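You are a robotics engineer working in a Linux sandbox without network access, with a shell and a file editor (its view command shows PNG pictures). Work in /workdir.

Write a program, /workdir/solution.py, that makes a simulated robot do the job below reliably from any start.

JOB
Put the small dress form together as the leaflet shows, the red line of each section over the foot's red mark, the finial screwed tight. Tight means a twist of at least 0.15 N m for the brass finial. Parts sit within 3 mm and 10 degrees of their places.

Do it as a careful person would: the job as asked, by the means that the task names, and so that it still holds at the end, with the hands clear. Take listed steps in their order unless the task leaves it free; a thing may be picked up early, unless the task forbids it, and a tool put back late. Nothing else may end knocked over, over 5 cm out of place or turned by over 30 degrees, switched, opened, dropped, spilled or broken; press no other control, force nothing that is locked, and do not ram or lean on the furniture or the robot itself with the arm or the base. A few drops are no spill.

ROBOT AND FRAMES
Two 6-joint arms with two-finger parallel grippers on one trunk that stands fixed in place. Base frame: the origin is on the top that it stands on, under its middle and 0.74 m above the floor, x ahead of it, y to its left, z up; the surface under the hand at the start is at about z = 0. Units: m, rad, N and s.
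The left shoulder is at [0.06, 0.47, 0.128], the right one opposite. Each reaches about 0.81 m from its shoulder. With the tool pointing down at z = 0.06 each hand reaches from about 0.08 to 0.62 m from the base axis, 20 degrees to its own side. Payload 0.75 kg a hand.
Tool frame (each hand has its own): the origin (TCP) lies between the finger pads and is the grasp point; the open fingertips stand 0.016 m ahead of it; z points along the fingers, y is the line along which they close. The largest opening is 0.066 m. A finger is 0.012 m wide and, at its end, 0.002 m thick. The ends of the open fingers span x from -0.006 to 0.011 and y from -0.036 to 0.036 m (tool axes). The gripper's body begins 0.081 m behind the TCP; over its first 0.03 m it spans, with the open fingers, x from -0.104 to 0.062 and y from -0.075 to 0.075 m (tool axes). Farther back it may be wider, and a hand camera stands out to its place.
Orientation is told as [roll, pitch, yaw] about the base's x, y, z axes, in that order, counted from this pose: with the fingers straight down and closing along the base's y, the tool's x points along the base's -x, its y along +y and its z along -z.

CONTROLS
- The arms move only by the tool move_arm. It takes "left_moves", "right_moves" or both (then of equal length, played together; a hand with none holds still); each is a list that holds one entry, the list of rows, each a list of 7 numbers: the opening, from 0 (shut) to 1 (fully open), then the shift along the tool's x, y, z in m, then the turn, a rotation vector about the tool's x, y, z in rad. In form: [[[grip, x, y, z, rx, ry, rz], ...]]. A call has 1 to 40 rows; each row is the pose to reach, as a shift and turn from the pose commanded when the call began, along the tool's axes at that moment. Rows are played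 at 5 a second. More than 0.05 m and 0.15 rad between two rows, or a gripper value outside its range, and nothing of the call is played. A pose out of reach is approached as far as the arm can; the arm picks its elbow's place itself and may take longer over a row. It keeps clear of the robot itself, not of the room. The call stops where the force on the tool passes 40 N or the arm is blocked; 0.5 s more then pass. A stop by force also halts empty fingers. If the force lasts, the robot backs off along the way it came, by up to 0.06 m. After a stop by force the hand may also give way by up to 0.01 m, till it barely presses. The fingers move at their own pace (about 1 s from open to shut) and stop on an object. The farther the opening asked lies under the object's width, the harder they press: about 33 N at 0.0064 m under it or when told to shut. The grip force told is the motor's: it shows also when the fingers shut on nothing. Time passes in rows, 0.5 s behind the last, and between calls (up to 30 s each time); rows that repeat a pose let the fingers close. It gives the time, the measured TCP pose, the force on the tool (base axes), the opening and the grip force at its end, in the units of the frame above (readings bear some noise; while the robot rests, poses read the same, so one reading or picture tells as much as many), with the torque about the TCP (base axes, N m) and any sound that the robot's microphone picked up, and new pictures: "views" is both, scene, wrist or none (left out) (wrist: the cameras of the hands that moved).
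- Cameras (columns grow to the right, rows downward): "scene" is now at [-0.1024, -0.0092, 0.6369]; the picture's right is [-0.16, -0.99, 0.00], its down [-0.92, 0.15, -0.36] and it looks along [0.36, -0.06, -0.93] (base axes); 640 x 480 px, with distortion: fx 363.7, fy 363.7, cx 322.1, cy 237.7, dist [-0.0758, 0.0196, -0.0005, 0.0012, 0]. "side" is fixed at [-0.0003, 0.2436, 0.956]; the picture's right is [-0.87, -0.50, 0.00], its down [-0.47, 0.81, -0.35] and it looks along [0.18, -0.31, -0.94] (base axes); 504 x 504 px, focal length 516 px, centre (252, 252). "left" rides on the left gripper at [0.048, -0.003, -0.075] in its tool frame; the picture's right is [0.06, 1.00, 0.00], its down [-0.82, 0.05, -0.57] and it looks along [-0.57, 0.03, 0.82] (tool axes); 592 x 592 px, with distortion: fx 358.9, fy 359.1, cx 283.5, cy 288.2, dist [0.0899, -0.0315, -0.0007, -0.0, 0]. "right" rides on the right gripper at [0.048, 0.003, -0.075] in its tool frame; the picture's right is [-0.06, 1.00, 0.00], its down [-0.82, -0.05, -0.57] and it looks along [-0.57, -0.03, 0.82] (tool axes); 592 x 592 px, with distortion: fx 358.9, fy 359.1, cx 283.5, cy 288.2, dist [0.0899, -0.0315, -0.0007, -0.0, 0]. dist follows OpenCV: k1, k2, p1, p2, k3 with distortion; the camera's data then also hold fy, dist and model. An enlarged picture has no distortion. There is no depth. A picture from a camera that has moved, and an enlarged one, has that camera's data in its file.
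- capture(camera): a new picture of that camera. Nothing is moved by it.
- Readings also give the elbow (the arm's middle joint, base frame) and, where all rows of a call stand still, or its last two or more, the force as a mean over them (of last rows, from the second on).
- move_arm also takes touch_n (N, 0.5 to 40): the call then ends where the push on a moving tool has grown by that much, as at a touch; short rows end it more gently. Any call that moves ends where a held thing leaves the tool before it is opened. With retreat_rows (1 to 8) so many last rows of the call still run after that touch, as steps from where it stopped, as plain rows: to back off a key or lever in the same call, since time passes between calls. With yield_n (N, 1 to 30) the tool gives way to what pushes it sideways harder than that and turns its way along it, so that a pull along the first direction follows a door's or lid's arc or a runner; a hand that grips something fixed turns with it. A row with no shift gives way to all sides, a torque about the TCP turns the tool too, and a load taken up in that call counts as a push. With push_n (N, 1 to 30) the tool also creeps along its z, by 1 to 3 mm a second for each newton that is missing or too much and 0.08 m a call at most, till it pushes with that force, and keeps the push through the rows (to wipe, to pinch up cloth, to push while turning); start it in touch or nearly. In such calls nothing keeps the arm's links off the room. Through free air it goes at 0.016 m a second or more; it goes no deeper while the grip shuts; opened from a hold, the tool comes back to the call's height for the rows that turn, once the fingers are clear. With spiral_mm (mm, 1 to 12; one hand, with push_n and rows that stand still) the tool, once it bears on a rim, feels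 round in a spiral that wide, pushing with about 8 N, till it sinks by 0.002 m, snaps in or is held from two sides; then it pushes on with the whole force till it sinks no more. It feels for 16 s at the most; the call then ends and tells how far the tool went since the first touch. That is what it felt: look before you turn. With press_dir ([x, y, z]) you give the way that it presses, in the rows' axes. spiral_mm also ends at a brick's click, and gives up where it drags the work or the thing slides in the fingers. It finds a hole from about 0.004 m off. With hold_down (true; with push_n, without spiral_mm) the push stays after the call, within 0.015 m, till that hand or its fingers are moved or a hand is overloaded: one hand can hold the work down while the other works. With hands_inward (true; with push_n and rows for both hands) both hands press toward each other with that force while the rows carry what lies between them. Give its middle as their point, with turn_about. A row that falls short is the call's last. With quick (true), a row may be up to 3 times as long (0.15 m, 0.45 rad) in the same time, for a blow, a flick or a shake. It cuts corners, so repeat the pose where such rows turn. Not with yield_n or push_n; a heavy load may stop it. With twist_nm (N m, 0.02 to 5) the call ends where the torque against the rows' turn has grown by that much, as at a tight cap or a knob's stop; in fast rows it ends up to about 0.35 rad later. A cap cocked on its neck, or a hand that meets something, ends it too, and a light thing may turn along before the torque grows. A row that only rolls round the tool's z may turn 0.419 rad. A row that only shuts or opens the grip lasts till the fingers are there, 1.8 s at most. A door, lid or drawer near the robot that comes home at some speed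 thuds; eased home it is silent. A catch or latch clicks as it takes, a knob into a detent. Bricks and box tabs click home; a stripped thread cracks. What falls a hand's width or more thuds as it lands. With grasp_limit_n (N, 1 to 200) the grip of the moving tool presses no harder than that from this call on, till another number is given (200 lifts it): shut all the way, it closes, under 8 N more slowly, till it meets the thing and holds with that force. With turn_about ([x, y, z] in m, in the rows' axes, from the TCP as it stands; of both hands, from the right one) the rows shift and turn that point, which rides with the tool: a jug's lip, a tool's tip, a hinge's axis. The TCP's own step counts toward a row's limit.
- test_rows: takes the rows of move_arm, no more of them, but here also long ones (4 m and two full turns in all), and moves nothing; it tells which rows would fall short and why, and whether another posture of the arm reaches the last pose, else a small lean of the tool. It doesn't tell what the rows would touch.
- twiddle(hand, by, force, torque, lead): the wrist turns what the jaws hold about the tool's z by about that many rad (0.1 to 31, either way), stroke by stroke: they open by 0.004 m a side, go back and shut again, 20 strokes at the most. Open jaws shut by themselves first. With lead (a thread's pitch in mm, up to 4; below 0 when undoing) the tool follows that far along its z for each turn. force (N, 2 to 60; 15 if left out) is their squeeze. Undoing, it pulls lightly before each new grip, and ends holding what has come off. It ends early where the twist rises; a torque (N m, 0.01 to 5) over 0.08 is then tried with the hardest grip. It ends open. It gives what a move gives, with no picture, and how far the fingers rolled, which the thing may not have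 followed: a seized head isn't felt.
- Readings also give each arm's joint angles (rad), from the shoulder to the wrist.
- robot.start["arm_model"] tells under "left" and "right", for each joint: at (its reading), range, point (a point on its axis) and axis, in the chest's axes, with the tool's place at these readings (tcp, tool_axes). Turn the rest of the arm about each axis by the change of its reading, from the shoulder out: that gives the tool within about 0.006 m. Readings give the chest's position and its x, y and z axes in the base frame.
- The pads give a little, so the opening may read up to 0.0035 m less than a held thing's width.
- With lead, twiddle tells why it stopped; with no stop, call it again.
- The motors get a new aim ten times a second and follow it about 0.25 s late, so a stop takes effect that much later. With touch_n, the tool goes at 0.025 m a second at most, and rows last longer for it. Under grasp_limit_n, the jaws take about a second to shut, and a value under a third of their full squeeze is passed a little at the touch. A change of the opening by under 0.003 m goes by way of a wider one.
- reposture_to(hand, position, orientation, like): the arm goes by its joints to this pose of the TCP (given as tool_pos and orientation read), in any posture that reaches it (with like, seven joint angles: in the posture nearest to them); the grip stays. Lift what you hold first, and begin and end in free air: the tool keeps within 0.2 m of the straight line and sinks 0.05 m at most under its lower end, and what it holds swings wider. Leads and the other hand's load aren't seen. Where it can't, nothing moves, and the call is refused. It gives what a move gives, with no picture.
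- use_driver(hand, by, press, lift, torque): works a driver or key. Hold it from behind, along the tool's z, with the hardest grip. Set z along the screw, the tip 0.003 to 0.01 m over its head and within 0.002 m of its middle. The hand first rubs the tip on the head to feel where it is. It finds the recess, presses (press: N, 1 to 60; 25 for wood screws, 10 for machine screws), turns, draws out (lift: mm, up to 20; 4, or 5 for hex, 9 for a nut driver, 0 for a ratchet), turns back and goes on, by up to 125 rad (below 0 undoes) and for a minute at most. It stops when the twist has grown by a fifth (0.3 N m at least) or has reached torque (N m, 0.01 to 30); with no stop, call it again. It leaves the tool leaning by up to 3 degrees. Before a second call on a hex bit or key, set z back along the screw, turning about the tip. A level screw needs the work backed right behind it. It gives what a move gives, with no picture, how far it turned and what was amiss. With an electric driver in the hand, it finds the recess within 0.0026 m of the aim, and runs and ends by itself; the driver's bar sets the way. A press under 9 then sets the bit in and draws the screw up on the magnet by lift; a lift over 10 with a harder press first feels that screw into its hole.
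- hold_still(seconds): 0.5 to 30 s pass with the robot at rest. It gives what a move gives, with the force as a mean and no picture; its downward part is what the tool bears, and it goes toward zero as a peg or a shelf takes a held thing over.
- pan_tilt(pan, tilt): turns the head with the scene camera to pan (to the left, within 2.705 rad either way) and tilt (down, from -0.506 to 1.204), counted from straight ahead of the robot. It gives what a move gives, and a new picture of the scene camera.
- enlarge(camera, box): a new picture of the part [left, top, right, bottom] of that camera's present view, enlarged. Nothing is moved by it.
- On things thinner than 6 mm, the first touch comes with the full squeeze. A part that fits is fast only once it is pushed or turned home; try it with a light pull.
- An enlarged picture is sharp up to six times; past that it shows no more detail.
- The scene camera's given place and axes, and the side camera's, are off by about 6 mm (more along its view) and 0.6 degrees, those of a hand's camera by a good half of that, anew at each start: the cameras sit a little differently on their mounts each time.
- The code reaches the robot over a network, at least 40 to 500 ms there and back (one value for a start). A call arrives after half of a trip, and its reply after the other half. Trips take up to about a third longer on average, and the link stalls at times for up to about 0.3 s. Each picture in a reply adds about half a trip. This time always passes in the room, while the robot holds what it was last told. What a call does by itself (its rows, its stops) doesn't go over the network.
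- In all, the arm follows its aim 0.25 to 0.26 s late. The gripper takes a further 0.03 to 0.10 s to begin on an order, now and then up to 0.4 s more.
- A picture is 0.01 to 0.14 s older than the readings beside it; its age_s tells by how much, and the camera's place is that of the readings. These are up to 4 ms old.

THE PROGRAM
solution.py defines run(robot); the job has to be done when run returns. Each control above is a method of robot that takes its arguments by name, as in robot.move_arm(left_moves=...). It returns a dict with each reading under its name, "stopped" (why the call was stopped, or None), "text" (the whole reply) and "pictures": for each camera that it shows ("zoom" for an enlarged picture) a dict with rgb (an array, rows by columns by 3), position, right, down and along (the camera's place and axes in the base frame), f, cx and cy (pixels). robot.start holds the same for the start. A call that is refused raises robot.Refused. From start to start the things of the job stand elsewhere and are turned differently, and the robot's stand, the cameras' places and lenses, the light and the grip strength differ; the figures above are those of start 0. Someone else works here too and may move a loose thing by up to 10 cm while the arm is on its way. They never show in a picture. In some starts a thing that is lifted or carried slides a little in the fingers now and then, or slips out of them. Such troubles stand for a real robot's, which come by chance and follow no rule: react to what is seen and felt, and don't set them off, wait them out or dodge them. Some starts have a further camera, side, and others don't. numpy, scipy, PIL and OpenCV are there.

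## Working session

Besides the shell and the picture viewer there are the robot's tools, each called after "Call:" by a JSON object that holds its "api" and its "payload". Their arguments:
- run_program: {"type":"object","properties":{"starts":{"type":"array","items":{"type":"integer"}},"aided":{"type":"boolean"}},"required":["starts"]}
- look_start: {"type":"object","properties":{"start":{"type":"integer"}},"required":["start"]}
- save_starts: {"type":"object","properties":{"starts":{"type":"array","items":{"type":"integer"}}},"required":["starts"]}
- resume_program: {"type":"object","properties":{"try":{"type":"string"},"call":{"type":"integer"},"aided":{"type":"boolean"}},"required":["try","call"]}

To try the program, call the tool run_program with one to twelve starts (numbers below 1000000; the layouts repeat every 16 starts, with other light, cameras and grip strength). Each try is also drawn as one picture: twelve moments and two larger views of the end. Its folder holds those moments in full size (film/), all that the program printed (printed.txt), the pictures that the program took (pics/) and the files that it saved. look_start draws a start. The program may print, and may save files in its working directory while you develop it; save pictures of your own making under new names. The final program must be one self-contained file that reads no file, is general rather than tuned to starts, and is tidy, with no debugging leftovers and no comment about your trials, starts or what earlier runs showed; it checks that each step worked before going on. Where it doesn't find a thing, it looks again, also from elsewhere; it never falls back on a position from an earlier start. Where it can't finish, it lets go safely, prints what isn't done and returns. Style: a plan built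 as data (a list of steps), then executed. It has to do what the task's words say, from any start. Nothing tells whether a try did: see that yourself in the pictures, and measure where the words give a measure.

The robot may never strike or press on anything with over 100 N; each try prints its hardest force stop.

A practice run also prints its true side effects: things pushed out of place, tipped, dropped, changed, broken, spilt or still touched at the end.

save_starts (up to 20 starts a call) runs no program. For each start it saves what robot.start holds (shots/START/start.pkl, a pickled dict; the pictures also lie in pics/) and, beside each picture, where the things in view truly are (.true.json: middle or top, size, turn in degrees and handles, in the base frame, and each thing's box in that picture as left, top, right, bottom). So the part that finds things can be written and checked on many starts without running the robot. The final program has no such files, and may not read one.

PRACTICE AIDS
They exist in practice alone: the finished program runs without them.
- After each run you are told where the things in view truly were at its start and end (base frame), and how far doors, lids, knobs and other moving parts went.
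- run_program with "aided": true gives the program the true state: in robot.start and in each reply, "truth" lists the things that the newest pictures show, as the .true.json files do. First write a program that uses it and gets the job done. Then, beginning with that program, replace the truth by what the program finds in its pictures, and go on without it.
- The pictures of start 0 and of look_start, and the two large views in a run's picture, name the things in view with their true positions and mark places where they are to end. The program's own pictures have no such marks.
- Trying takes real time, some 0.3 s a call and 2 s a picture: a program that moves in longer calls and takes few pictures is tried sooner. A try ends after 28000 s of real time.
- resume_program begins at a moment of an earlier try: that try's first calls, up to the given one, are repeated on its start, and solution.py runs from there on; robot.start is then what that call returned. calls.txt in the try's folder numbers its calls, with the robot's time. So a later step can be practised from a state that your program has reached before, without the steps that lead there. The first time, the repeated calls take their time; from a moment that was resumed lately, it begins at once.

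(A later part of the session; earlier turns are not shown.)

```bash
cd /workdir && cat src/h_hand.py src/j_cell.py
```

```text
# ---------------------------------------------------------------- moving a hand

class Trouble(Exception):
    """Something didn't go as planned."""


MISHAPS = (Trouble, ValueError, IndexError, cv2.error)  # a reckoning that breaks down is met like any other trouble


class Servos:
    """Learns how far the joints come to rest off their aims.

    Each has a droop, a give under load and a friction, and for either direction a rest that holds only near by.
    """

    def __init__(self):
        self.terms = np.c_[[0, 0.2, 0.22, 0, 0, 0], [0, 0.12, 0.04, 0.5, 0.4, 0], [0.26, 0.75, 0.4, 0.15, 0.18, 0.33],
                           np.zeros((6, 2))] * DEG
        self.P = np.tile(np.diag([0.2, 0.08, 0.15, 0.2, 0.2]) ** 2 * DEG ** 2, (6, 1, 1))

    @staticmethod
    def factors(q, ways):
        return np.c_[np.ones(6), gravity_torques(q), -ways, (1 + ways) / 2, (1 - ways) / 2]

    def lag(self, q, ways):
        return np.sum(self.terms * self.factors(q, ways), 1)

    def travel(self, kept):
        scale = np.array([1, 1, 1, kept, kept])
        self.terms *= scale
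        self.P = self.P * np.outer(scale, scale) + np.diag([0.05, 0, 0, 0.2, 0.2]) ** 2 * DEG ** 2 * (1 - kept ** 2)

    def learn(self, q, ways, lag):
        for joint, h in enumerate(self.factors(q, ways)):
            if abs(ways[joint]) == 1:
                P = self.P[joint] + np.diag(h * [0, 0, 0, 1, 1]) * (0.1 * DEG) ** 2
                gain = P @ h / (h @ P @ h + (0.03 * DEG) ** 2)
                self.terms[joint] += gain * (lag[joint] - h @ self.terms[joint])
                self.P[joint] = P - np.outer(gain, h @ P)


def between(A, B, t):
    return nudged(A, t * twist_between(A, B))


def apart(A, B, arm=0.1):
    """How far two poses differ, in m, with a turn counted at this distance."""
    twist = twist_between(A, B)
    return np.hypot(norm(twist[:3]), arm * norm(twist[3:]))


def paced(line, pace):
    """Joint angles, a set for each row, that run along the line from rest to rest."""
    poses = [tool_pose(q) for q in line]
    steps = [max(apart(A, B, 0.28) / (0.032 * pace), abs(change).max() / 0.13, 1e-9)
             for A, B, change in zip(poses, poses[1:], np.diff(line, axis=0))]
    run = np.r_[0, np.cumsum(steps)]
    speeds = np.arange(1, int(run[-1]) + 5)
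    speeds = np.minimum(np.minimum(speeds, speeds[::-1]), 3)
    return np.stack([np.interp(np.cumsum(speeds) / speeds.sum() * run[-1], run, angles) for angles in line.T], 1)


class Hand:
    SLACK = np.r_[[0.4 * MM] * 3, [0.08 * DEG] * 3]

    def __init__(self, cell, side):
        self.cell, self.side, start, add = cell, side, cell.robot.start, cell.belief.add
        self.outward = 1 if side == "left" else -1
        self.base = pose(None, start["chest position"] + np.array(start["arm_model"][side]["point"][1]))
        self.shoulder = add(Frame(self.base), np.r_[[5 * MM] * 3, [0.6 * DEG] * 3])
        self.linkage = add(Linkage(self.shoulder), np.r_[[2.0] * 6, 0, 0.07, 0.07, 0.4, 0.4, 0.4] * DEG)
        self.tool = add(Frame(np.eye(4), self.linkage), self.SLACK)
        self.mount = inverse(self.read_pose(start)) @ told_pose(start["pictures"][side])
        self.camera = add(Camera(self.mount, self.tool), np.r_[[3.5 * MM] * 3, [0.35 * DEG] * 3])
        self.servos, self.held, self.taken_at, self.opening = Servos(), None, None, OPENING
        self.grip, self.aim, self.aim_known = 1.0, self.read_pose(start), False
        self.rest = pose(DOWN, self.base[:3, 3] + [0.27, 0, 0.15])
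        self.read(start)

    def read_pose(self, reply):
        R = Rotation.from_euler("xyz", reply[f"{self.side}_orientation"]).as_matrix()
        return pose(R @ DOWN, reply[f"{self.side}_tool_pos"])

    def read(self, reply):
        self.width = reply[f"{self.side}_grip_width"]
        read = joints_for(inverse(self.base) @ self.read_pose(reply))
        kept = np.exp(-norm(read - self.linkage.read) / 0.4)
        self.linkage.read = read
        self.linkage.nudge(0)
        self.cell.belief.fade(self.tool, kept, self.SLACK)
        self.tool.local = between(np.eye(4), self.tool.local, kept)

    @property
    def q(self):
        return self.linkage.q

    @property
    def T(self):
        return self.tool.T

    def joints(self, T):
        """The true joint angles for a true pose of the tool, or None where it is out of reach."""
        q = joints_for(inverse(self.shoulder.T) @ T @ inverse(self.tool.local))
        return q if within_range(q - self.linkage.errors[:6]) and within_range(q) else None

    def line(self, A, B, step=8 * MM):
        """The joint angles along a straight line, or None where the arm can't follow it."""
        line = [self.joints(between(A, B, t)) for t in np.linspace(0, 1, int(apart(A, B) / step) + 2)]
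        if all(q is not None for q in line) and abs(np.diff(line, axis=0)).max() < 0.25 + 12 * step:
            return np.array(line)

    def pieces(self, q, opening):
        """The shape, the pose and the margin of each piece of the arm, the fingers last."""
        links = [self.shoulder.T @ T for T in link_poses(q)]
        fingers = [(FINGERS[side], links[3] @ pose(None, (0, side * opening / 2, 0)), 2 * MM) for side in FINGERS]
        return [(shape, links[link], margin) for link, shape, margin in BODY] + fingers

    def aim_for(self, q, ways):
        read = q - self.linkage.error(q)
        return self.base @ tool_pose(read - self.servos.lag(read, ways))

    def lose_aim(self):
        """After a call that chose its own end, the commanded pose can only be guessed."""
        self.aim, self.aim_known = self.aim_for(self.q, np.zeros(6)), False

    def regain_aim(self):
        if not self.aim_known:
            aim = self.aim_for(self.q, np.zeros(6))
            orientation = Rotation.from_matrix(aim[:3, :3] @ DOWN).as_euler("xyz")
            like = np.insert(self.linkage.read * [-self.outward, 1, 1, -self.outward, 1, -self.outward], 2, 0)
            self.cell.call("reposture_to", hand=self.side, position=aim[:3, 3].tolist(),
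                           orientation=orientation.tolist(), like=like.tolist())
            self.aim, self.aim_known = aim, True

    def lose_load(self):
        self.cell.belief.attach(self.held, None)
        self.held.found, self.held = False, None

    def play(self, aims, **options):
        """Sends the aims as rows. Tells whether they were cut short by the twist that was asked for."""
        for part in np.array_split(aims, (len(aims) + 39) // 40):
            rows = [[self.grip, *T[:3, 3].tolist(), *turn_of(T[:3, :3]).tolist()] for T in inverse(self.aim) @ part]
            reply = self.cell.call("move_arm", **{f"{self.side}_moves": [rows]}, **options)
            self.aim = part[-1]
            stop = reply["stopped"] or "out of reach" in reply["text"] and "unable to reach a pose"
            if stop:
                self.lose_aim()
                if "torque grew" in stop:
                    return True
                if self.held and "left the tool" in stop:
                    self.lose_load()
                raise Trouble(f"the {self.side} hand was {stop}")
        return False

    def roll_to(self, angle, advance=0.0, step=0.41, **options):
        """Rolls the tool till its last joint reads the angle, and advances it along its axis meanwhile."""
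        change = angle - joints_for(inverse(self.base) @ self.aim)[5]
        shares = np.linspace(0, 1, int(abs(change) / step) + 2)[1:]
        return self.play(np.array([self.aim @ pose(about_z(change * t), UP * advance * t) for t in shares]), **options)

    def follow(self, lines, pace=1.0, free=True, **options):
        """Moves along lines of true joint angles, each joint led by its friction and at last left without strain."""
        path, ways, aims = np.vstack([paced(line, pace) for line in lines]), np.zeros(6), []
        if free:
            self.servos.travel(np.exp(-norm(path[-1] - self.q) / 0.4))
        for before, q in zip([self.q, *path], path):
            ways = np.clip(ways + (q - before) / (0.04 * DEG), -1, 1)
            aims.append(self.aim_for(q, ways))
        self.play(np.array(aims + aims[-1:] * 2 + [self.aim_for(path[-1], 0 * ways)]), **options)
        goal = tool_pose(path[-1])
        if free and not self.aim_known:
            self.aim = shifted(self.aim, np.clip((tool_pose(self.q) - goal)[:3, 3], -3 * MM, 3 * MM))
        elif free:
            if apart(tool_pose(self.q), goal) > 6 * MM + 0.03 * norm(goal[:2, 3]) ** 2:
                self.lose_aim()
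                raise Trouble(f"the {self.side} hand is held up")
            self.servos.learn(self.linkage.read, ways, self.linkage.read - joints_for(inverse(self.base) @ aims[-1]))

    def glide(self, T, pace=0.4, **options):
        """Moves straight to the pose."""
        goal, line = self.joints(T), self.line(self.T, T)
        if goal is None:
            raise Trouble(f"the {self.side} hand can't reach that far")
        if line is None and apart(self.T, T) > 30 * MM:
            raise Trouble(f"the {self.side} hand can't go straight there")
        self.follow([np.linspace(self.q, goal, 4) if line is None else line], pace, **options)

    def settle(self, T, within, tries, spot=(0, 0, 0), weights=1.0):
        """Moves straight to the pose, and again till the readings put a spot of the tool that near its place."""
        for _ in range(tries):
            miss = twist_between(self.T @ pose(None, spot), T @ pose(None, spot))
            if np.hypot(norm(miss[:3] * weights), 0.06 * norm(miss[3:])) > within:
                self.glide(T)

    def open_to(self, width):
        self.grip, self.opening = float(np.clip(width / OPENING, 0, 1)), width or self.opening
        self.play(np.array([self.aim] * 3))


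# ---------------------------------------------------------------- the robot and what it knows of the table

class Cell:
    def __init__(self, robot):
        self.robot, self.belief, self.random = robot, Belief(), np.random.default_rng(0)
        self.things = {name: self.belief.add(Thing(name)) for name in LOOKS}
        self.foot, self.pole = self.things["foot"], self.things["pole"]
        self.hands = [Hand(self, side) for side in ("left", "right")]
        self.head = self.belief.add(Frame(np.eye(4)))
        self.scene = self.belief.add(Camera(np.eye(4), self.head), np.r_[[7 * MM] * 3, [0.7 * DEG] * 3])
        self.lens, self.rests, self.clutter = None, None, np.zeros((0, 3))

    def call(self, control, **arguments):
        try:
            reply = getattr(self.robot, control)(**arguments)
        except self.robot.Refused as refusal:
            raise Trouble(f"{control} was refused: {refusal}") from refusal
        if "left_tool_pos" in reply:
            for hand in self.hands:
                hand.read(reply)
        return reply

    def found(self):
        return [thing for thing in self.things.values() if thing.found]

    def obstacles(self):
        """The things other than the boards, which count as floor."""
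        return [thing for thing in self.found() if thing.looks is not BOARD]

    def riding_on(self, thing):
        """The thing and all that has been put on it."""
        return [thing] + [rider for other in self.found() if other.parent is thing for rider in self.riding_on(other)]

    def fixtures(self):
        """The shapes and poses of the robot's own posts and of the pole's rests."""
        rests = [] if self.rests is None else [(RESTS, self.things["pole board"].T @ self.rests)]
        return [(MAST, np.eye(4)), *rests] + [(PEDESTAL, hand.base) for hand in self.hands]

    def floor(self, X, grown=0.0):
        """The height of the table or of a board under each point."""
        z = np.zeros(len(X))
        for board in self.found():
            if board.looks is BOARD:
                over = np.all(abs(apply(inverse(board.T), X)[:, :2]) < board.shape.box[1, :2] + grown, 1)
                z[over] = board.shape.height
        return z

    def flat_under(self, X):
        """The height of the floor under these points, or None if a board's edge runs there."""
        low, high = self.floor(X, -3 * MM).min(), self.floor(X, 3 * MM).max()
        return low if low == high else None

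    def hiders(self, view, thing=None):
        things = [(t.shape, t.T, 0.7 * MM) for t in self.obstacles() if t is not thing]
        arms = [(shape, T, margin + 2 * MM) for hand in self.hands
                for shape, T, margin in hand.pieces(hand.q, hand.width)[-2 if view.camera is hand.camera else 0:]]
        return things + arms + [(shape, T, MM) for shape, T in self.fixtures()]

    # pictures

    def aim_head(self):
        self.lens = self.call("pan_tilt", pan=0.0, tilt=1.1)["pictures"]["scene"]
        self.head.local = told_pose(self.lens)
        return View(self.lens, self.scene)

    def enlarged(self, corners):
        """The scene camera's picture between two corners, given as slopes to its axis."""
        bent = corners * (1 + self.lens["dist"][0] * np.sum(corners ** 2, 1))[:, None]
        box = bent * self.lens["f"] + [self.lens["cx"], self.lens["cy"]]
        size = np.array(self.lens["rgb"].shape[1::-1])
        box = np.clip(box + np.maximum(-box[0], 0) - np.maximum(box[1] - size, 0), 0, size)
        picture = self.call("enlarge", camera="scene", box=box.ravel().astype(int).tolist())["pictures"]["zoom"]
        self.head.local = told_pose(picture)
        return picture

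    def overview(self, columns, rows):
        """The table as the scene camera shows it, put together from so many enlarged pictures."""
        u, v = np.linspace(-0.78, 0.78, columns + 1), np.linspace(-0.3, 0.48, rows + 1)
        tiles = [self.enlarged(np.array([[u[i] - 0.02, v[k] - 0.015], [u[i + 1] + 0.02, v[k + 1] + 0.015]]))
                 for k in range(rows) for i in range(columns)]
        return View(stitched(tiles), self.scene)

    def close_up(self, *points):
        Y = apply(inverse(self.scene.T), np.array(points))
        slopes = Y[:, :2] / Y[:, 2:]
        half = np.array([4, 3]) * max(0.037, *((np.ptp(slopes, axis=0) + 0.16) / [8, 6]))
        return View(self.enlarged((slopes.min(0) + slopes.max(0)) / 2 + [-half, half]), self.scene)

    def capture(self, hand):
        return View(self.call("capture", camera=hand.side)["pictures"][hand.side], hand.camera)

    # what pictures tell

    def learn_cast(self, view):
        """Notes in what colour this picture's camera shows the bare table."""
        X = np.array(list(itertools.product(np.arange(0, 0.4, 0.015), np.arange(-0.33, 0.33, 0.015), [0])))
        X = X[(self.floor(X, 10 * MM) == 0) & view.inside(view.project(X))]
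        X = X[in_sight(X, view.eye, self.hiders(view))]
        if len(X) > 60:
            view.camera.cast = np.median(view.sample(view.raw_shades, view.project(X)), 0)

    def measure(self, view, thing, hiders, starts, extra=0.0):
        """The best fit of the thing from these starts, if it is a likely one. The extra covariance allows it more."""
        shape, prior = thing.shape, thing.T
        covariance, best = self.belief.covariance(thing, view.camera) + extra, None
        for T in starts:
            trace = view.trace(shape, T, hiders)
            if len(trace) >= 15:
                spot, extent = trace[:, 0].mean(0), norm(trace[:, 0].std(0))
                blur = (0.8 if thing.looks is BOARD else 0.25) * MM
                misfit = scatter(T, blur, blur / extent, T @ pose(None, spot))
                doubt = widest(covariance, T[:3, :3] @ spot)
                if doubt * view.scale(apply(T, spot)) > 2:
                    T, _ = view.slide(T, trace, min(3 * doubt, 0.1), 0.7 * MM + doubt / 12,
                                      patches(view, thing, T) if doubt > 8 * MM else ())
                fit = view.fit(shape, T, prior, covariance + misfit, hiders, (8, 5, 3, 2, 1.3, 1.3)[2 * (doubt < MM):])
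                miss, soften = twist_between(prior, fit.T), np.linalg.inv(np.eye(6) + fit.weight @ misfit)
                likely = fit.count >= 15 and miss @ np.linalg.solve(covariance + misfit, miss) < 40
                if likely and fit.share > (best.share if best else 0.45):
                    best = Sighting(fit.T, soften @ fit.weight, soften @ fit.pull, fit.share, fit.count)
        return best

    def sight(self, view, thing, upset=None, sunk=(0,)):
        """Measures the thing where it is believed to be. Tells whether it is there, or None if it isn't in sight.

        An upset, as the arguments of scatter, is how far it may be off after all. It counts if it fits clearly better,
        and is tried with the thing sunk by each of these depths.
        """
        T, hiders = thing.T, self.hiders(view, thing)
        best = self.measure(view, thing, hiders, [T])
        if upset and not (best and best.share > 0.8):
            _, tilts, about = upset
            steps = itertools.product(*(range(-2, 3) if tilt > 8 * DEG else [0] for tilt in tilts))
            starts = [shifted(about @ pose(turn(tilts * step)) @ inverse(about) @ T, -UP * depth)
                      for step in steps if norm(step) <= 2 for depth in sunk]
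            other = self.measure(view, thing, hiders, starts, scatter(T, *upset))
            share, count = (best.share + 0.08, 0.7 * best.count) if best else (0.5, 0)
            if other and other.share > share and other.count > count:
                best = other
                self.belief.loosen(thing, *upset)
        if not best:
            shown, whole = (len(view.trace(thing.shape, T, some)) for some in (hiders, ()))
            return False if view.inside(view.project(thing.middle)) and shown > max(15, 0.4 * whole) else None
        self.belief.fuse(thing, view.camera, best.T, best.weight, best.pull)
        if len(thing.shape.red):
            self.check_front(view, thing, hiders)
        return True

    def check_front(self, view, thing, hiders):
        """Adds up the evidence for the side that the red line is on, and turns the thing round if it is against."""
        ahead, behind = (red_vote(view, thing.shape, T, hiders) for T in (thing.T, thing.T @ HALF_TURN))
        thing.front = min(thing.front + ahead - behind, 100)
        if thing.front < -10 and not any(other.parent is thing for other in self.things.values()):
            thing.local, thing.front = thing.local @ HALF_TURN, -thing.front
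            self.belief.fade(thing, 0)
            self.belief.loosen(thing, 4 * MM, 4 * DEG, pose(None, thing.middle))
            self.sight(view, thing)

    def look(self, view, things):
        """Measures all these things that the picture shows, and returns those that are missing from it."""
        return [thing for thing in things if thing.name != "leaflet" and self.sight(view, thing) is False]

    def place(self, view, thing, T):
        """Starts afresh with the thing lying where the picture shows it."""
        self.belief.put(thing, T)
        self.belief.loosen(thing, 20 * MM, 10 * DEG, pose(None, thing.middle))
        covariance = self.belief.covariance(thing, view.camera)
        fit = view.fit(thing.shape, T, T, covariance, self.hiders(view, thing), (2, 1.3))
        misfit = scatter(T, *((0.01, 0.1) if thing.name == "leaflet" else (0.5 * MM, 2 * DEG)), T)
        self.belief.fuse(thing, view.camera, fit.T, np.linalg.solve(np.eye(6) + fit.weight @ misfit, fit.weight))
        thing.found = True

    def even_floor(self, thing):
        """The height of the floor if the thing stands upright where that is even, else None."""
        T, cloud = thing.T, thing.shape.cloud
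        if angle_between(T[:3, 2], UP) < 15 * DEG:
            return 0.0 if thing.name in FLAT else self.flat_under(apply(T, cloud[cloud[:, 2] < MM]))

    def leaning(self, thing):
        """The upset of a thing that may lean on a board's edge in another way than is believed."""
        tilt = 11 if self.even_floor(thing) is None else 2
        return 3 * MM, np.array([tilt, tilt, 8]) * DEG, pose(None, thing.middle)

    def ground(self, *things):
        """Takes in that loose things rest on the floor, and that those which stand where it is even stand level."""
        for thing in sorted(things, key=lambda thing: thing.name not in FLAT):
            if thing.found and thing.parent is None and thing is not self.pole:
                T, X, z = thing.T, apply(thing.T, thing.shape.cloud), self.even_floor(thing)
                if z is not None:
                    self.belief.pin(thing, None, pose(swing(T[:3, 2], UP) @ T[:3, :3], [*T[:2, 3], z]),
                                    [1, 1, 0.3 * MM], [0.3 * DEG, 0.3 * DEG, 10], pose(None, T[:3, 3]))
                else:
                    self.belief.pin(thing, None, shifted(T, -UP * (X[:, 2] - self.floor(X)).min()),
                                    [1, 1, 4 * MM], 10, pose(None, thing.middle))

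    def slack(self, view):
        """The covariance that the camera's error adds to a pose."""
        covariance = self.belief.covariance(view.camera)
        return lambda T: lever(T[:3, 3] - view.eye) @ covariance @ lever(T[:3, 3] - view.eye).T

    def drawn(self, view, thing, T):
        """Tells whether what looks like the thing in this pose is rather one of the leaflet's drawings."""
        leaflet, X = self.things["leaflet"], apply(T, thing.shape.sample(100))
        return leaflet.found and in_sight(X, view.eye, [(leaflet.shape, leaflet.T, 8 * MM)]).mean() < 0.7

    def options(self, view, thing):
        """Likeness, pose and middle of the thing wherever it may be and no other thing is."""
        if thing not in view.maps:
            view.maps[thing] = [(score, T, apply(T, thing.shape.middle))
                                for score, T in candidates(view, thing, self.hiders(view, thing), self.slack(view))
                                if not self.drawn(view, thing, T)]
        taken = [other.middle for other in self.found() if other.looks is thing.looks]
        return [option for option in view.maps[thing] if all(norm((option[2] - at)[:2]) > 22 * MM for at in taken)]

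    def best_option(self, view, thing):
        """The likeliest pose that leaves the lost things which look like this one their own places."""
        rivals = [self.options(view, other) for other in self.things.values()
                  if other.looks is thing.looks and other is not thing and not other.found]

        def merit(option):
            left = [[score for score, _, at in rival if norm((at - option[2])[:2]) > 22 * MM] for rival in rivals]
            return option[0] + sum(max([0.45, *scores]) for scores in left)

        return max(self.options(view, thing), key=merit, default=(0.0, None))[:2]

    def find(self, view, thing):
        """Searches the picture for the thing; a small or doubtful one is looked at again from close up."""
        thing.found, thing.front = False, 0.0
        score, T = self.best_option(view, thing)
        if score > 0.3 and view.camera is self.scene and thing.name not in (*FLAT, "pole"):
            if score < 0.8 or not len(thing.shape.red):
                middle = apply(T, thing.shape.middle)
                view = self.close_up(middle)
                near = [option[:2] for option in self.options(view, thing) if norm((option[2] - middle)[:2]) < 30 * MM]
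                score, T = max([refined(view, thing, T, self.hiders(view, thing), self.slack(view)), *near],
                               key=lambda option: option[0])
        if score > (0.25 if thing.name == "leaflet" else 0.5):
            self.place(view, thing, T)
            if score < 0.8 and thing.name not in (*FLAT, "pole"):
                self.sight(view, thing, self.leaning(thing))

    def agreement(self, view, things):
        """How well the edges and red lines of these things show where they are believed to be."""
        scores, weights = [], []
        for thing in things:
            T, hiders = thing.T, self.hiders(view, thing)
            fit = view.fit(thing.shape, T, T, scatter(T, 2 * MM, 2 * DEG, T), hiders, (3, 1.3))
            red = red_vote(view, thing.shape, fit.T, hiders) if len(thing.shape.red) else 0.0
            scores.append(fit.share + 0.15 * np.tanh(red / 10))
            weights.append(min(fit.count, 80) + 1)
        return np.average(scores, weights=weights)

    def find_stand(self, view):
        """Searches the picture for the foot, in the turn that suits all that is on it best. Tells if it is found."""
        foot, stack, before = self.foot, self.riding_on(self.foot), self.foot.local
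        near = [option for option in candidates(view, foot, (), self.slack(view))
                if norm((option[1] - before)[:2, 3]) < 0.15]
        place, turned = max(near, key=lambda option: option[0], default=(0, before))[1][:3, 3], [(0.5, before)]
        for angle in np.arange(36) * 10 * DEG:
            foot.local = pose(about_z(angle), place)
            turned.append((self.agreement(view, stack), foot.local))
        foot.local = max(turned, key=lambda option: option[0])[1]
        self.belief.loosen(foot, np.array([4, 4, 0.1]) * MM, np.array([0.1, 0.1, 5]) * DEG, foot.T)
        return foot not in self.look(view, stack)

    def find_clutter(self, view):
        """Notes large coloured patches that are none of the things, as heaps to keep off."""
        step = 8 * MM
        grid = np.stack(np.meshgrid(np.arange(0, 0.66, step), np.arange(-0.66, 0.66, step), [0.01]), -1)[:, :, 0]
        pixels = view.project(grid)
        coloured = (norm(view.sample(view.shades, pixels)[..., 1:]) > 0.25) & view.inside(pixels)
        coloured &= self.floor(grid.reshape(-1, 3), 15 * MM).reshape(coloured.shape) == 0
        heaps = cv2.morphologyEx(coloured.astype(np.uint8), cv2.MORPH_OPEN, np.ones((9, 9), np.uint8))
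        near = cv2.dilate(heaps, np.ones((11, 11), np.uint8))
        spots = grid[(near > 0) & coloured]
        spots = spots[in_sight(spots, view.eye, self.hiders(view))]
        self.clutter = np.vstack([spots + UP * rise for rise in (0, 0.015, 0.03)])
```

```bash
cd /workdir && cat exp/lib.py exp/blob.py mkres.sh build.sh tools_n.sh; ls runs/034_start109 runs/034_start109/pics | tail -40
```

```text
# common development helpers
exec(open('exp/replay.py').read())
import time
def snap(run,step):
    L=pickle.load(open('runs/%s/log.pkl'%run,'rb')); return restore(L['snaps'][step][1],None)
def explain(room,q,opening,load=None):
    hand=room.hand; out=[]
    for name,(shape,T,m) in zip('upper fore wrist body f1 f2'.split(),hand.pieces(q,opening)):
        X=apply(T,shape.cloud); d,i=room.tree.query(X); k=d.argmin()
        out.append('%s %.0f@%s h%.0f'%(name,(d[k]-m)*1000,_f(room.tree.data[i[k]],d=0),min(99,(room.height(X)-m)*1000)))
    return ' | '.join(out)
def resume(run,step,stop):
    """the present code from the snapshot of a step, on the logged replies up to call stop"""
    d='runs/'+run; R=Replay(d,stop); n,blob=R.log['snaps'][step]
    for nm,kk,r in R.log['replies'][:n]:
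        for c in r.get('pictures',{}): R.files.remove(next(f for f in R.files if f.endswith(c+'.png')))
    R.n=n; _LOG['replies'][:]=[None]*n; _LOG['lines'].clear(); b=restore(blob,Recorder(R)); _last['R']=R
    try:
        for s in PLAN[step:]: _carry(b,s)
    except Stop: pass
    return b
def truth_at(run,n):
    """the newest truth of each thing up to call n"""
    L=pickle.load(open('runs/%s/log.pkl'%run,'rb')); out={}
    for r in [L['start']]+[x[2] for x in L['replies'][:n]]:
        t=r.get('truth') or []
        for e in (t if isinstance(t,list) else t.values()): out[e.get('name')]=e
    return out
def desc(h): return '%s%d/%d'%(h.hand.side[0],np.round(np.degrees(np.arccos(-h.grasp[2,2]))*np.sign(-h.grasp[2,0]+1e-9)),round(h.shakiness/.8))
def pics(run):
    L=pickle.load(open('runs/%s/log.pkl'%run,'rb')); files=sorted(glob.glob('runs/%s/pics/[0-9]*.png'%run)); out={}
    for n,r in enumerate([L['start']]+[x[2] for x in L['replies']]):
        for c,p in r.get('pictures',{}).items(): f=next(f for f in files if f.endswith(c+'.png')); files.remove(f); out[n]=f
    return out
import pickle,base64,sys
L=pickle.load(open('runs/%s/log.pkl'%sys.argv[1],'rb')); n,blob=L['snaps'][int(sys.argv[2])]
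open('tmp/blob.b64','w').write(base64.b64encode(blob).decode()); print('call',n)
#!/bin/sh
# usage: mkres.sh snap.b64 exp.py  : builds a solution that restores the snapshot and calls experiment(builder)
export LC_ALL=C
{ cat src/*.py exp/wrap.py; echo "_SNAP = '$(cat $1)'"; cat $2; cat <<'E2'

def _run(robot):
    experiment(restore(base64.b64decode(_SNAP), robot))
E2
} > solution.py
python -m py_compile solution.py
#!/bin/sh
export LC_ALL=C
if [ "$1" = final ]; then cat src/*.py > solution.py; else cat src/*.py $1 exp/wrap.py > solution.py; fi
python -m py_compile solution.py
#!/bin/sh
# notes of run $1 between calls $2 and $3, leaving out sightings of things other than those matching $4
awk -v a=$2 -v b=$3 '$1>=a && $1<=b' runs/$1/notes.txt | awk -v k="${4:-zzz}" '!/ see / || $4 ~ k' | cut -c1-135
297_zoom.json
297_zoom.png
298_zoom.json
298_zoom.png
299_zoom.json
299_zoom.png
301_zoom.json
301_zoom.png
302_zoom.json
302_zoom.png
303_zoom.json
303_zoom.png
304_zoom.json
304_zoom.png
305_zoom.json
305_zoom.png
306_zoom.json
306_zoom.png
308_zoom.json
308_zoom.png
309_zoom.json
309_zoom.png
310_zoom.json
310_zoom.png
311_zoom.json
311_zoom.png
312_zoom.json
312_zoom.png
313_zoom.json
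313_zoom.png
315_zoom.json
315_zoom.png
316_zoom.json
316_zoom.png
317_zoom.json
317_zoom.png
318_zoom.json
318_zoom.png
319_zoom.json
319_zoom.png
```

```bash
cd /workdir && ./tools_n.sh 034_start109 230 262 'plate' | head -70; cat src/g_arm.py; cat exp/wrap.py | head -120
```

```text
230   move right 1 to (126 -41 310) err (0.7 0.4 -0.1)(0.3 -0.1 0.2) F (1 0 -1)
230 CHECK_SEAT right neck 1019s
232   move right 2 to (330 -469 278) err (0.2 1.3 -0.5)(0.1 -0.3 0.2) F (0 1 -0)
233   height neck (0.1 -0.1 0.4)(-0.1 0.5 0.2)
233 FIT plate 1031s
233 CHECK_TABLE 1031s
235    see scene plate True 0.83 n54 d0.4 (-0.0 0.0 -0.0)(0.0 -0.0 0.0)
235 FETCH plate 1034s
235 BRING_WITHIN_REACH plate 1034s
235   awkward plate 0.13
235 STAND_UP plate 1034s
235  choose NONE
235 MAKE_ROOM plate  1043s
235 PUSH plate  1050s
235 CHOOSE_PUSH plate  1050s
235   push left (26.1 336.1 15.7) (0.5 0.5 -0.7) (80.0 0.0 0.0)
236   grip left 0.0 -> 0.0
237   move left 1 to (-2 309 55) err (-0.3 0.1 0.1)(0.2 0.0 -0.1) F (-1 -2 0)
238    see hand plate True 0.72 n44 d0.8 (0.3 -0.5 0.2)(-0.0 0.0 -0.1)
239   move left 1 to (26 335 16) err (0.0 -0.4 0.5)(0.1 -0.1 0.1) F (-0 0 -1)
240   move left 1 to (114 336 16) err (-0.3 0.1 0.5)(-0.2 0.2 -0.2) F (-0 1 1)
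241   move left 1 to (115 335 16) err (0.6 -0.6 0.6)(-0.3 -0.0 -0.1) F (0 0 1)
242   move left 1 to (90 315 46) err (0.2 -0.1 1.2)(0.1 0.3 -0.1) F (0 -1 0)
243   move left 1 to (331 470 278) err (1.5 0.2 0.4)(-0.1 -0.1 -0.0) F (1 -0 2)
244   grip left 66.0 -> 66.0
244 CHECK_TABLE 1102s
252    cand plate 0.70
253    see scene plate True 0.76 n134 d7.2 first 0.75 (0.1 0.1 -0.2)(-0.0 -0.1 -0.0)
253   find plate True (109 366 7) tilt 1
253  choose NONE
253 MAKE_ROOM plate  1134s
253 PUSH plate  1138s
253 CHOOSE_PUSH plate  1138s
253 TROUBLE the plate can't be pushed to a better place
253 RECOVER 1144s
253 FIT plate 1144s
253 CHECK_TABLE 1144s
255    see scene plate True 0.69 n32 d0.6 (-0.0 -0.0 -0.0)(0.0 0.0 -0.0)
255 FETCH plate 1161s
255 BRING_WITHIN_REACH plate 1161s
255   awkward plate 0.13
255 STAND_UP plate 1162s
255  choose NONE
255 MAKE_ROOM plate  1181s
255 PUSH plate  1189s
255 CHOOSE_PUSH plate  1189s
255 TROUBLE the plate can't be pushed to a better place
255 RECOVER 1196s
255 FIT plate 1196s
255 CHECK_TABLE 1196s
257    see scene plate True 0.69 n32 d0.6 (-0.0 -0.0 -0.0)(0.0 0.0 0.0)
257 FETCH plate 1213s
257 BRING_WITHIN_REACH plate 1213s
257   awkward plate 0.13
257 STAND_UP plate 1214s
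257  choose NONE
257 MAKE_ROOM plate  1223s
257 PUSH plate  1232s
257 CHOOSE_PUSH plate  1232s
257 TROUBLE the plate can't be pushed to a better place
257 RECOVER 1240s
257 FIT plate 1240s
257 CHECK_TABLE 1240s
259    see scene plate True 0.69 n32 d0.5 (-0.0 -0.0 -0.0)(0.0 0.0 -0.0)
259 FETCH plate 1256s
259 BRING_WITHIN_REACH plate 1256s
259   awkward plate 0.13
259 STAND_UP plate 1256s
259  choose NONE
259 MAKE_ROOM plate  1270s


# ---------------------------------------------------------------- the arm's joints and body
# Joint angles are the same for both arms here, and poses count from the shoulder.

UPPER_ARM, ELBOW_BEND, FOREARM, WRIST_TO_TCP = np.hypot(0.3, 0.06), np.arctan2(0.06, 0.3), 0.3, 0.1998
LOWEST = np.array([-2.6, -1.7, 0.45, -2.9, 0.2, -2.9])
HIGHEST = np.array([2.6, 1.17, 3.05, 2.9, 2.16, 2.9])
OPENING = 0.066
DOWN = np.diag([-1.0, 1.0, -1.0])


def link_poses(q):
    """The poses of the upper arm, the forearm, the wrist and the tool."""
    upper = about_z(q[0]) @ about_y(q[1])
    fore = upper @ about_y(q[2])
    wrist = fore @ about_z(q[3]) @ about_y(q[4])
    elbow = upper @ [0.06, 0, 0.3]
    centre = elbow + fore[:, 2] * FOREARM
    return (pose(upper), pose(fore, elbow), pose(wrist, centre),
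            pose(wrist @ about_z(q[5]), centre + wrist[:, 2] * WRIST_TO_TCP))


def tool_pose(q):
    return link_poses(q)[3]


def joints_for(T):
    """The joint angles that reach the pose, or come nearest, with the elbow up and the wrist bent forward."""
    centre = T[:3, 3] - T[:3, 2] * WRIST_TO_TCP
    span = np.clip(norm(centre), 0.05, UPPER_ARM + FOREARM - 1e-9)
    raised = np.arccos((UPPER_ARM ** 2 + span ** 2 - FOREARM ** 2) / (2 * UPPER_ARM * span))
    bent = np.arccos((span ** 2 - UPPER_ARM ** 2 - FOREARM ** 2) / (2 * UPPER_ARM * FOREARM))
    q0, q1, q2 = heading(centre), angle_between(centre, UP) - raised - ELBOW_BEND, bent + ELBOW_BEND
    M = (about_z(q0) @ about_y(q1 + q2)).T @ T[:3, :3]
    return np.array([q0, q1, q2, heading(M[:, 2]), np.arccos(np.clip(M[2, 2], -1, 1)), np.arctan2(M[2, 1], -M[2, 0])])


def within_range(q):
    return bool(np.all(q > LOWEST) and np.all(q < HIGHEST))


def joint_axes(q):
    """Each joint's axis and a point on it."""
    upper, fore, wrist, _ = link_poses(q)
    return (np.array([UP, upper[:3, 1], upper[:3, 1], fore[:3, 2], wrist[:3, 1], wrist[:3, 2]]),
            np.array([upper[:3, 3]] * 2 + [fore[:3, 3]] + [wrist[:3, 3]] * 3))


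def gravity_torques(q):
    upper, fore, wrist, tool = link_poses(q)
    masses = [(0.8, 1, apply(upper, [0.04, 0, 0.195])), (0.32, 2, apply(fore, [0, 0, 0.105])),
              (0.41, 3, apply(fore, [0, 0, 0.24])), (0.12, 4, apply(wrist, [0, 0, 0.045])),
              (0.65, 5, apply(tool, [-0.018, 0, -0.095]))]
    axes, points = joint_axes(q)
    return sum(-9.81 * kg * np.sum(np.cross(UP, axes) * (at - points), 1) * (np.arange(6) <= last)
               for kg, last, at in masses)


class Linkage(Frame):
    """The tool as seen from the shoulder. Its unknowns are each joint's zero error and its give under load."""
    size = 12

    def __init__(self, shoulder):
        super().__init__(np.eye(4), shoulder)
        self.errors, self.read, self.q = np.zeros(12), np.zeros(6), np.zeros(6)

    def error(self, q):
        return self.errors[:6] + self.errors[6:] * gravity_torques(q)

    def nudge(self, step):
        self.errors = self.errors + step
        self.q = self.read + self.error(self.read)
        self.local = tool_pose(self.q)

    def slopes(self):
        axes, points = joint_axes(self.q)
        J = np.kron(np.eye(2), self.parent.T[:3, :3]) @ np.c_[np.cross(axes, self.local[:3, 3] - points), axes].T
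        return np.c_[J, J * gravity_torques(self.read)]


def block(x, y, z):
    return Prism([(end, *x, *y) for end in z])


def pointing(azimuth, tilt):
    """The tool's axes when it leans from straight down toward the azimuth, its camera underneath."""
    return about_z(azimuth) @ about_y(-tilt) @ DOWN


# The link that each piece rides on, its shape, and how far it keeps off things when it has to come close.
BODY = [
    (0, Shape([block((-25, 25), (-50, 50), (90, 300)), block((0, 85), (-50, 50), (275, 325))],
              spacing=30 * MM), 15 * MM),
    (1, Shape([block((-25, 25), (-42, 42), (-20, 90)), block((-22, 22), (-28, 28), (90, 320))],
              spacing=22 * MM), 12 * MM),
    (2, Shape([block((-45, 22), (-30, 30), (-15, 70))], spacing=18 * MM), 10 * MM),
    (3, Shape([block((-22, 22), (-75, 75), (-100, -81)), block((-45, 25), (-25, 25), (-135, -100)),
               block((-108, -45), (-25, 25), (-143, -103)), block((22, 62), (-18, 18), (-105, -78))],
              spacing=8 * MM), 6 * MM),
]
FINGERS = {side: Shape([Prism([(z, x0, x1, *sorted((0, side * thick))) for z, x0, x1, thick in
                               [(-81, -28, 30, 30), (-50, -28, 30, 24), (16, -6, 9, 2.5)]])], spacing=5 * MM)
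           for side in (-1, 1)}
# What the robot keeps its own arms off: each pedestal, from its shoulder, and the head's mast.
PEDESTAL = Shape([Lathe([(-128, 107), (-36, 105)], power=2.7), Lathe([(-36, 66), (25, 54)])], spacing=4 * MM)
MAST = Shape([Lathe([(0, 60), (16, 60)]), block((-42, 42), (-42, 42), (0, 58)),
              Prism([(40, -42, 22, -29, 29), (600, -182, -118, -29, 29)])], spacing=6 * MM)


# ================================================================ development only
import pickle, time, traceback, sys
_LOG = {'replies': [], 'lines': []}
_T0 = time.time()
_TN={'foot':'iron foot','pole':'square pole','column':'wooden column','hip':'hip section','waist':'waist section','bust':'bust section','neck':'neck piece','plate':'neck plate','finial':'brass finial'}
def note(*a):
    _LOG['lines'].append('%3d ' % len(_LOG['replies']) + ' '.join(str(x) for x in a))
def _strip(r):
    return {k: ({c: {a: b for a, b in p.items() if a != 'rgb'} for c, p in v.items()} if k == 'pictures' else v) for k, v in r.items()}
def _f(v, s=1000, d=1): return '(' + ' '.join('%.*f' % (d, x * s) for x in np.ravel(v)) + ')'
def _tw(t): return _f(t[:3]) + _f(t[3:], 57.3)
class Recorder:
    def __init__(s, robot):
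        s._r, s.start, s.Refused = robot, robot.start, robot.Refused
        _LOG['start'] = _strip(robot.start)
    def __getattr__(s, name):
        def call(**k):
            try: r = getattr(s._r, name)(**k)
            except s.Refused as e:
                _LOG['replies'].append((name, k, {'refused': str(e)})); note(name, 'REFUSED', e); raise
            _LOG['replies'].append((name, k, _strip(r)))
            if r.get('stopped'): note(name, 'STOPPED', r['stopped'])
            if 'sound' in r.get('text', '').lower(): note('SOUND', [l for l in r['text'].split('\n') if 'sound' in l.lower()])
            return r
        return call
def _spy(cls, name, before=None, after=None):
    f = getattr(cls, name)
    def g(*a, **k):
        c = before(*a, **k) if before else None
        r = f(*a, **k)
        if after: after(c, r, *a, **k)
        return r
    setattr(cls, name, g)
_last = {}
def _fit_after(c, r, *a, **k): _last.setdefault('fits', []).append(r)
_spy(View, 'fit', after=_fit_after)
def _sight_before(cell, view, thing, *a, **k):
    _last['fits'] = []; return inverse(view.camera.T) @ thing.T, cell.belief.doubt(thing, view.camera, thing.shape.middle)
def _sight_after(c, r, cell, view, thing, *a, **k):
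    if _last['fits']:
        b = max(_last['fits'], key=lambda s: s.share); M = pose(None, thing.shape.middle)
        note('   see', 'scene' if view.camera is cell.scene else 'hand', thing.name, r, '%.2f n%d d%.1f' % (b.share, b.count, c[1] * 1000) + (' first %.2f' % _last['fits'][0].share if len(_last['fits']) > 1 else ''), _tw(twist_between(view.camera.T @ c[0] @ M, (thing.T if r else b.T) @ M)))
_spy(Cell, 'sight', _sight_before, _sight_after)
_spy(Cell, 'find', after=lambda c, r, cell, view, t: note('  find', t.name, t.found, _f(t.middle, d=0), 'tilt %.0f' % (angle_between(t.T[:3, 2], UP) / DEG)))
_spy(Cell, 'best_option', after=lambda c, r, cell, view, t: note('   cand', t.name, '%.2f' % r[0]))
def _follow_after(c, r, hand, lines, *a, **k):
    note('  move', hand.side, len(lines), 'to', _f(hand.T[:3, 3], d=0), 'err', _tw(twist_between(hand.shoulder.T @ tool_pose(lines[-1][-1]) @ hand.tool.local, hand.T)), 'F', _f(_LOG['replies'][-1][2][hand.side + '_ft_force'], 1, 0))
_spy(Hand, 'follow', after=_follow_after)
_spy(Hand, 'open_to', after=lambda c, r, hand, w: note('  grip', hand.side, '%.1f -> %.1f' % (w * 1000, hand.width * 1000)))
_spy(Chooser, 'choose', after=lambda c, r, ch, *a, **k: note(' choose NONE') if r[0] is None else note(' choose', ch.thing.name, r[0].hand.side, 'angle %.0f' % (np.degrees(np.arccos(-r[0].grasp[2, 2])) * np.sign(1e-9 - r[0].grasp[2, 0])), _f(r[0].grasp[:3, 3]), 'direct' if r[1] is None else _f(r[1][:3, 3], d=0)))
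for _c in (Worker, Builder):
    for _n in list(vars(_c)):
        if callable(vars(_c)[_n]) and _n not in ('__init__', 'travel', 'viewpoints', 'goals', 'seats', 'nearest_goal', 'height_on', 'pin_on', 'stack', 'loosen_stand', 'seated', 'view_from', 'withdraw', 'confirm_front', 'check_hold', 'locate', 'awkwardness', 'red_line_errors', 'over_finial', 'shifts', 'choose_tipping', 'inspect', 'between_fingers') and not isinstance(vars(_c)[_n], (staticmethod, type)):
            _spy(_c, _n, before=lambda self, *a, _n=_n, **k: (_last.update(builder=self), note(_n.upper(), *[getattr(x, 'name', getattr(x, 'side', getattr(x, 'part', ''))) for x in a], '%.0fs' % (time.time() - _T0))))
for _s in PLAN: _s.skill = getattr(Builder, _s.skill.__name__)
_spy(Builder, 'height_on', after=lambda c, r, b, j, *a: b.things[j.part].parent is not None and note('  height', j.part, _tw(twist_between(b.nearest_goal(j), b.things[j.part].T))))
_spy(Worker, 'choose_push', after=lambda c, r, *a: note('  push', r[0].side, _f(r[1][:3, 3]), _f(r[1][:3, 2], 1), _f(r[2])))
_spy(Hand, 'roll_to', after=lambda c, r, h, *a, **k: note('  roll', r, k.get('twist_nm', ''), 'q5 %.2f' % h.linkage.read[5], _f(h.T[:3, 3]), 'T', _LOG['replies'][-1][2][h.side + '_torque'][2], 'F', _f(_LOG['replies'][-1][2][h.side + '_ft_force'], 1, 0), 'w%.1f' % (h.width * 1000)))
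_spy(Cell, 'check_front', after=lambda c, r, cell, v, t, h: t.front < 40 and note('   front', t.name, '%.0f' % t.front))
_spy(Builder, 'red_line_errors', after=lambda c, r, b: note('  red lines', _f(r, 57.3)))
_spy(Builder, 'awkwardness', after=lambda c, r, b, j, s=None: s is None and note('  awkward', j.part, '%.2f' % r))
_spy(Cell, 'learn_cast', after=lambda c, r, cell, v: note('   cast', _f(v.camera.cast, 1, 2)))
_init = Trouble.__init__
Trouble.__init__ = lambda self, *a: (note('TROUBLE', *a), _init(self, *a))[1]
_spy(Builder, 'recover', before=lambda b: sys.exc_info()[0] not in (None, Trouble) and note('MISHAP', traceback.format_exc()))
_run = run
def run(robot):
    try: _run(Recorder(robot))
    except Exception as e:
        note(traceback.format_exc()); print('EXC', repr(e)[:300])
        if (type(robot).__name__ == 'Replay'): raise
    finally:
        if not (type(robot).__name__ == 'Replay'):
            open('notes.txt', 'w').write('\n'.join(_LOG['lines']) + '\n'); pickle.dump(_LOG, open('log.pkl', 'wb'))
            print('calls', len(_LOG['replies']), 'real %.0fs' % (time.time() - _T0), 'cpu %.0fs' % time.process_time(), 'troubles', sum('TROUBLE' in l for l in _LOG['lines']))
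# ---- snapshots for resume_program
import io, base64, zlib
def _statics():
    d = {('shape', k): v for k, v in SHAPES.items()}
    d.update({('cls', k): v for k, v in globals().items() if isinstance(v, type) and v.__module__ == __name__})
    d.update({('looks', k): v for k, v in LOOKS.items()})
    return d
def snapshot(b):
    ids = {id(v): k for k, v in _statics().items()}; ids[id(b.cell.robot)] = ('robot', '')
    class P(pickle.Pickler):
        def persistent_id(s, o): return ids.get(id(o))
    lens = b.cell.lens
    if lens: b.cell.lens = dict(lens, rgb=np.zeros(lens['rgb'].shape[:2] + (0,), np.uint8))
    f = io.BytesIO(); P(f).dump(b); b.cell.lens = lens
    return zlib.compress(f.getvalue())
def restore(blob, robot):
    st = _statics(); st['robot', ''] = robot
    class U(pickle.Unpickler):
        def persistent_load(s, k): return st[tuple(k)]
    b = U(io.BytesIO(zlib.decompress(blob))).load(); _last['builder'] = b
    b.__dict__.setdefault('pushed_by', np.zeros(3)); b.__dict__.setdefault('pushed_for', None)
    b.cell.__dict__.setdefault('random', np.random.default_rng(0))
    for t in b.things.values(): t.__dict__.setdefault('tilts', t.looks.tilts)
    for c in [b.cell.scene] + [h.camera for h in b.hands]: c.__class__ = Camera
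    return b
_carry = carry_out
def carry_out(builder, step):
    _LOG.setdefault('snaps', {})[PLAN.index(step)] = (len(_LOG['replies']), snapshot(builder))
    return _carry(builder, step)
```

```bash
cd /workdir && ls runs/034_start109 runs/034_start109/film; grep -n "" runs/034_start109/calls.txt | sed -n 232,262p | cut -c1-150
```

```text
runs/034_start109:
calls.txt
film
film.png
log.pkl
notes.txt
pics
printed.txt
solution.py

runs/034_start109/film:
00_0s.png
01_46s.png
02_78s.png
03_109s.png
04_144s.png
05_191s.png
06_247s.png
07_311s.png
08_389s.png
09_507s.png
10_648s.png
11_823s.png
232:232 580.4 s move_arm
233:233 580.5 s enlarge
234:234 580.9 s enlarge
235:235 581.0 s enlarge
236:236 599.1 s move_arm
237:237 605.7 s move_arm
238:238 605.8 s capture
239:239 608.8 s move_arm
240:240 614.4 s move_arm
241:241 616.4 s move_arm
242:242 619.0 s move_arm
243:243 624.7 s move_arm
244:244 626.7 s move_arm
245:245 626.8 s enlarge
246:246 627.0 s enlarge
247:247 627.4 s enlarge
248:248 627.5 s enlarge
249:249 627.6 s enlarge
250:250 627.8 s enlarge
251:251 627.9 s enlarge
252:252 628.0 s enlarge
253:253 630.1 s enlarge
254:254 648.4 s enlarge
255:255 648.5 s enlarge
256:256 668.7 s enlarge
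257:257 668.9 s enlarge
258:258 686.8 s enlarge
259:259 686.9 s enlarge
260:260 702.0 s enlarge
261:261 702.2 s enlarge
262:262 718.3 s enlarge
```

View /workdir/runs/034_start109/pics/238_left.png

```text
The path /workdir/runs/034_start109/pics/238_left.png does not exist. Please provide a valid path.
```

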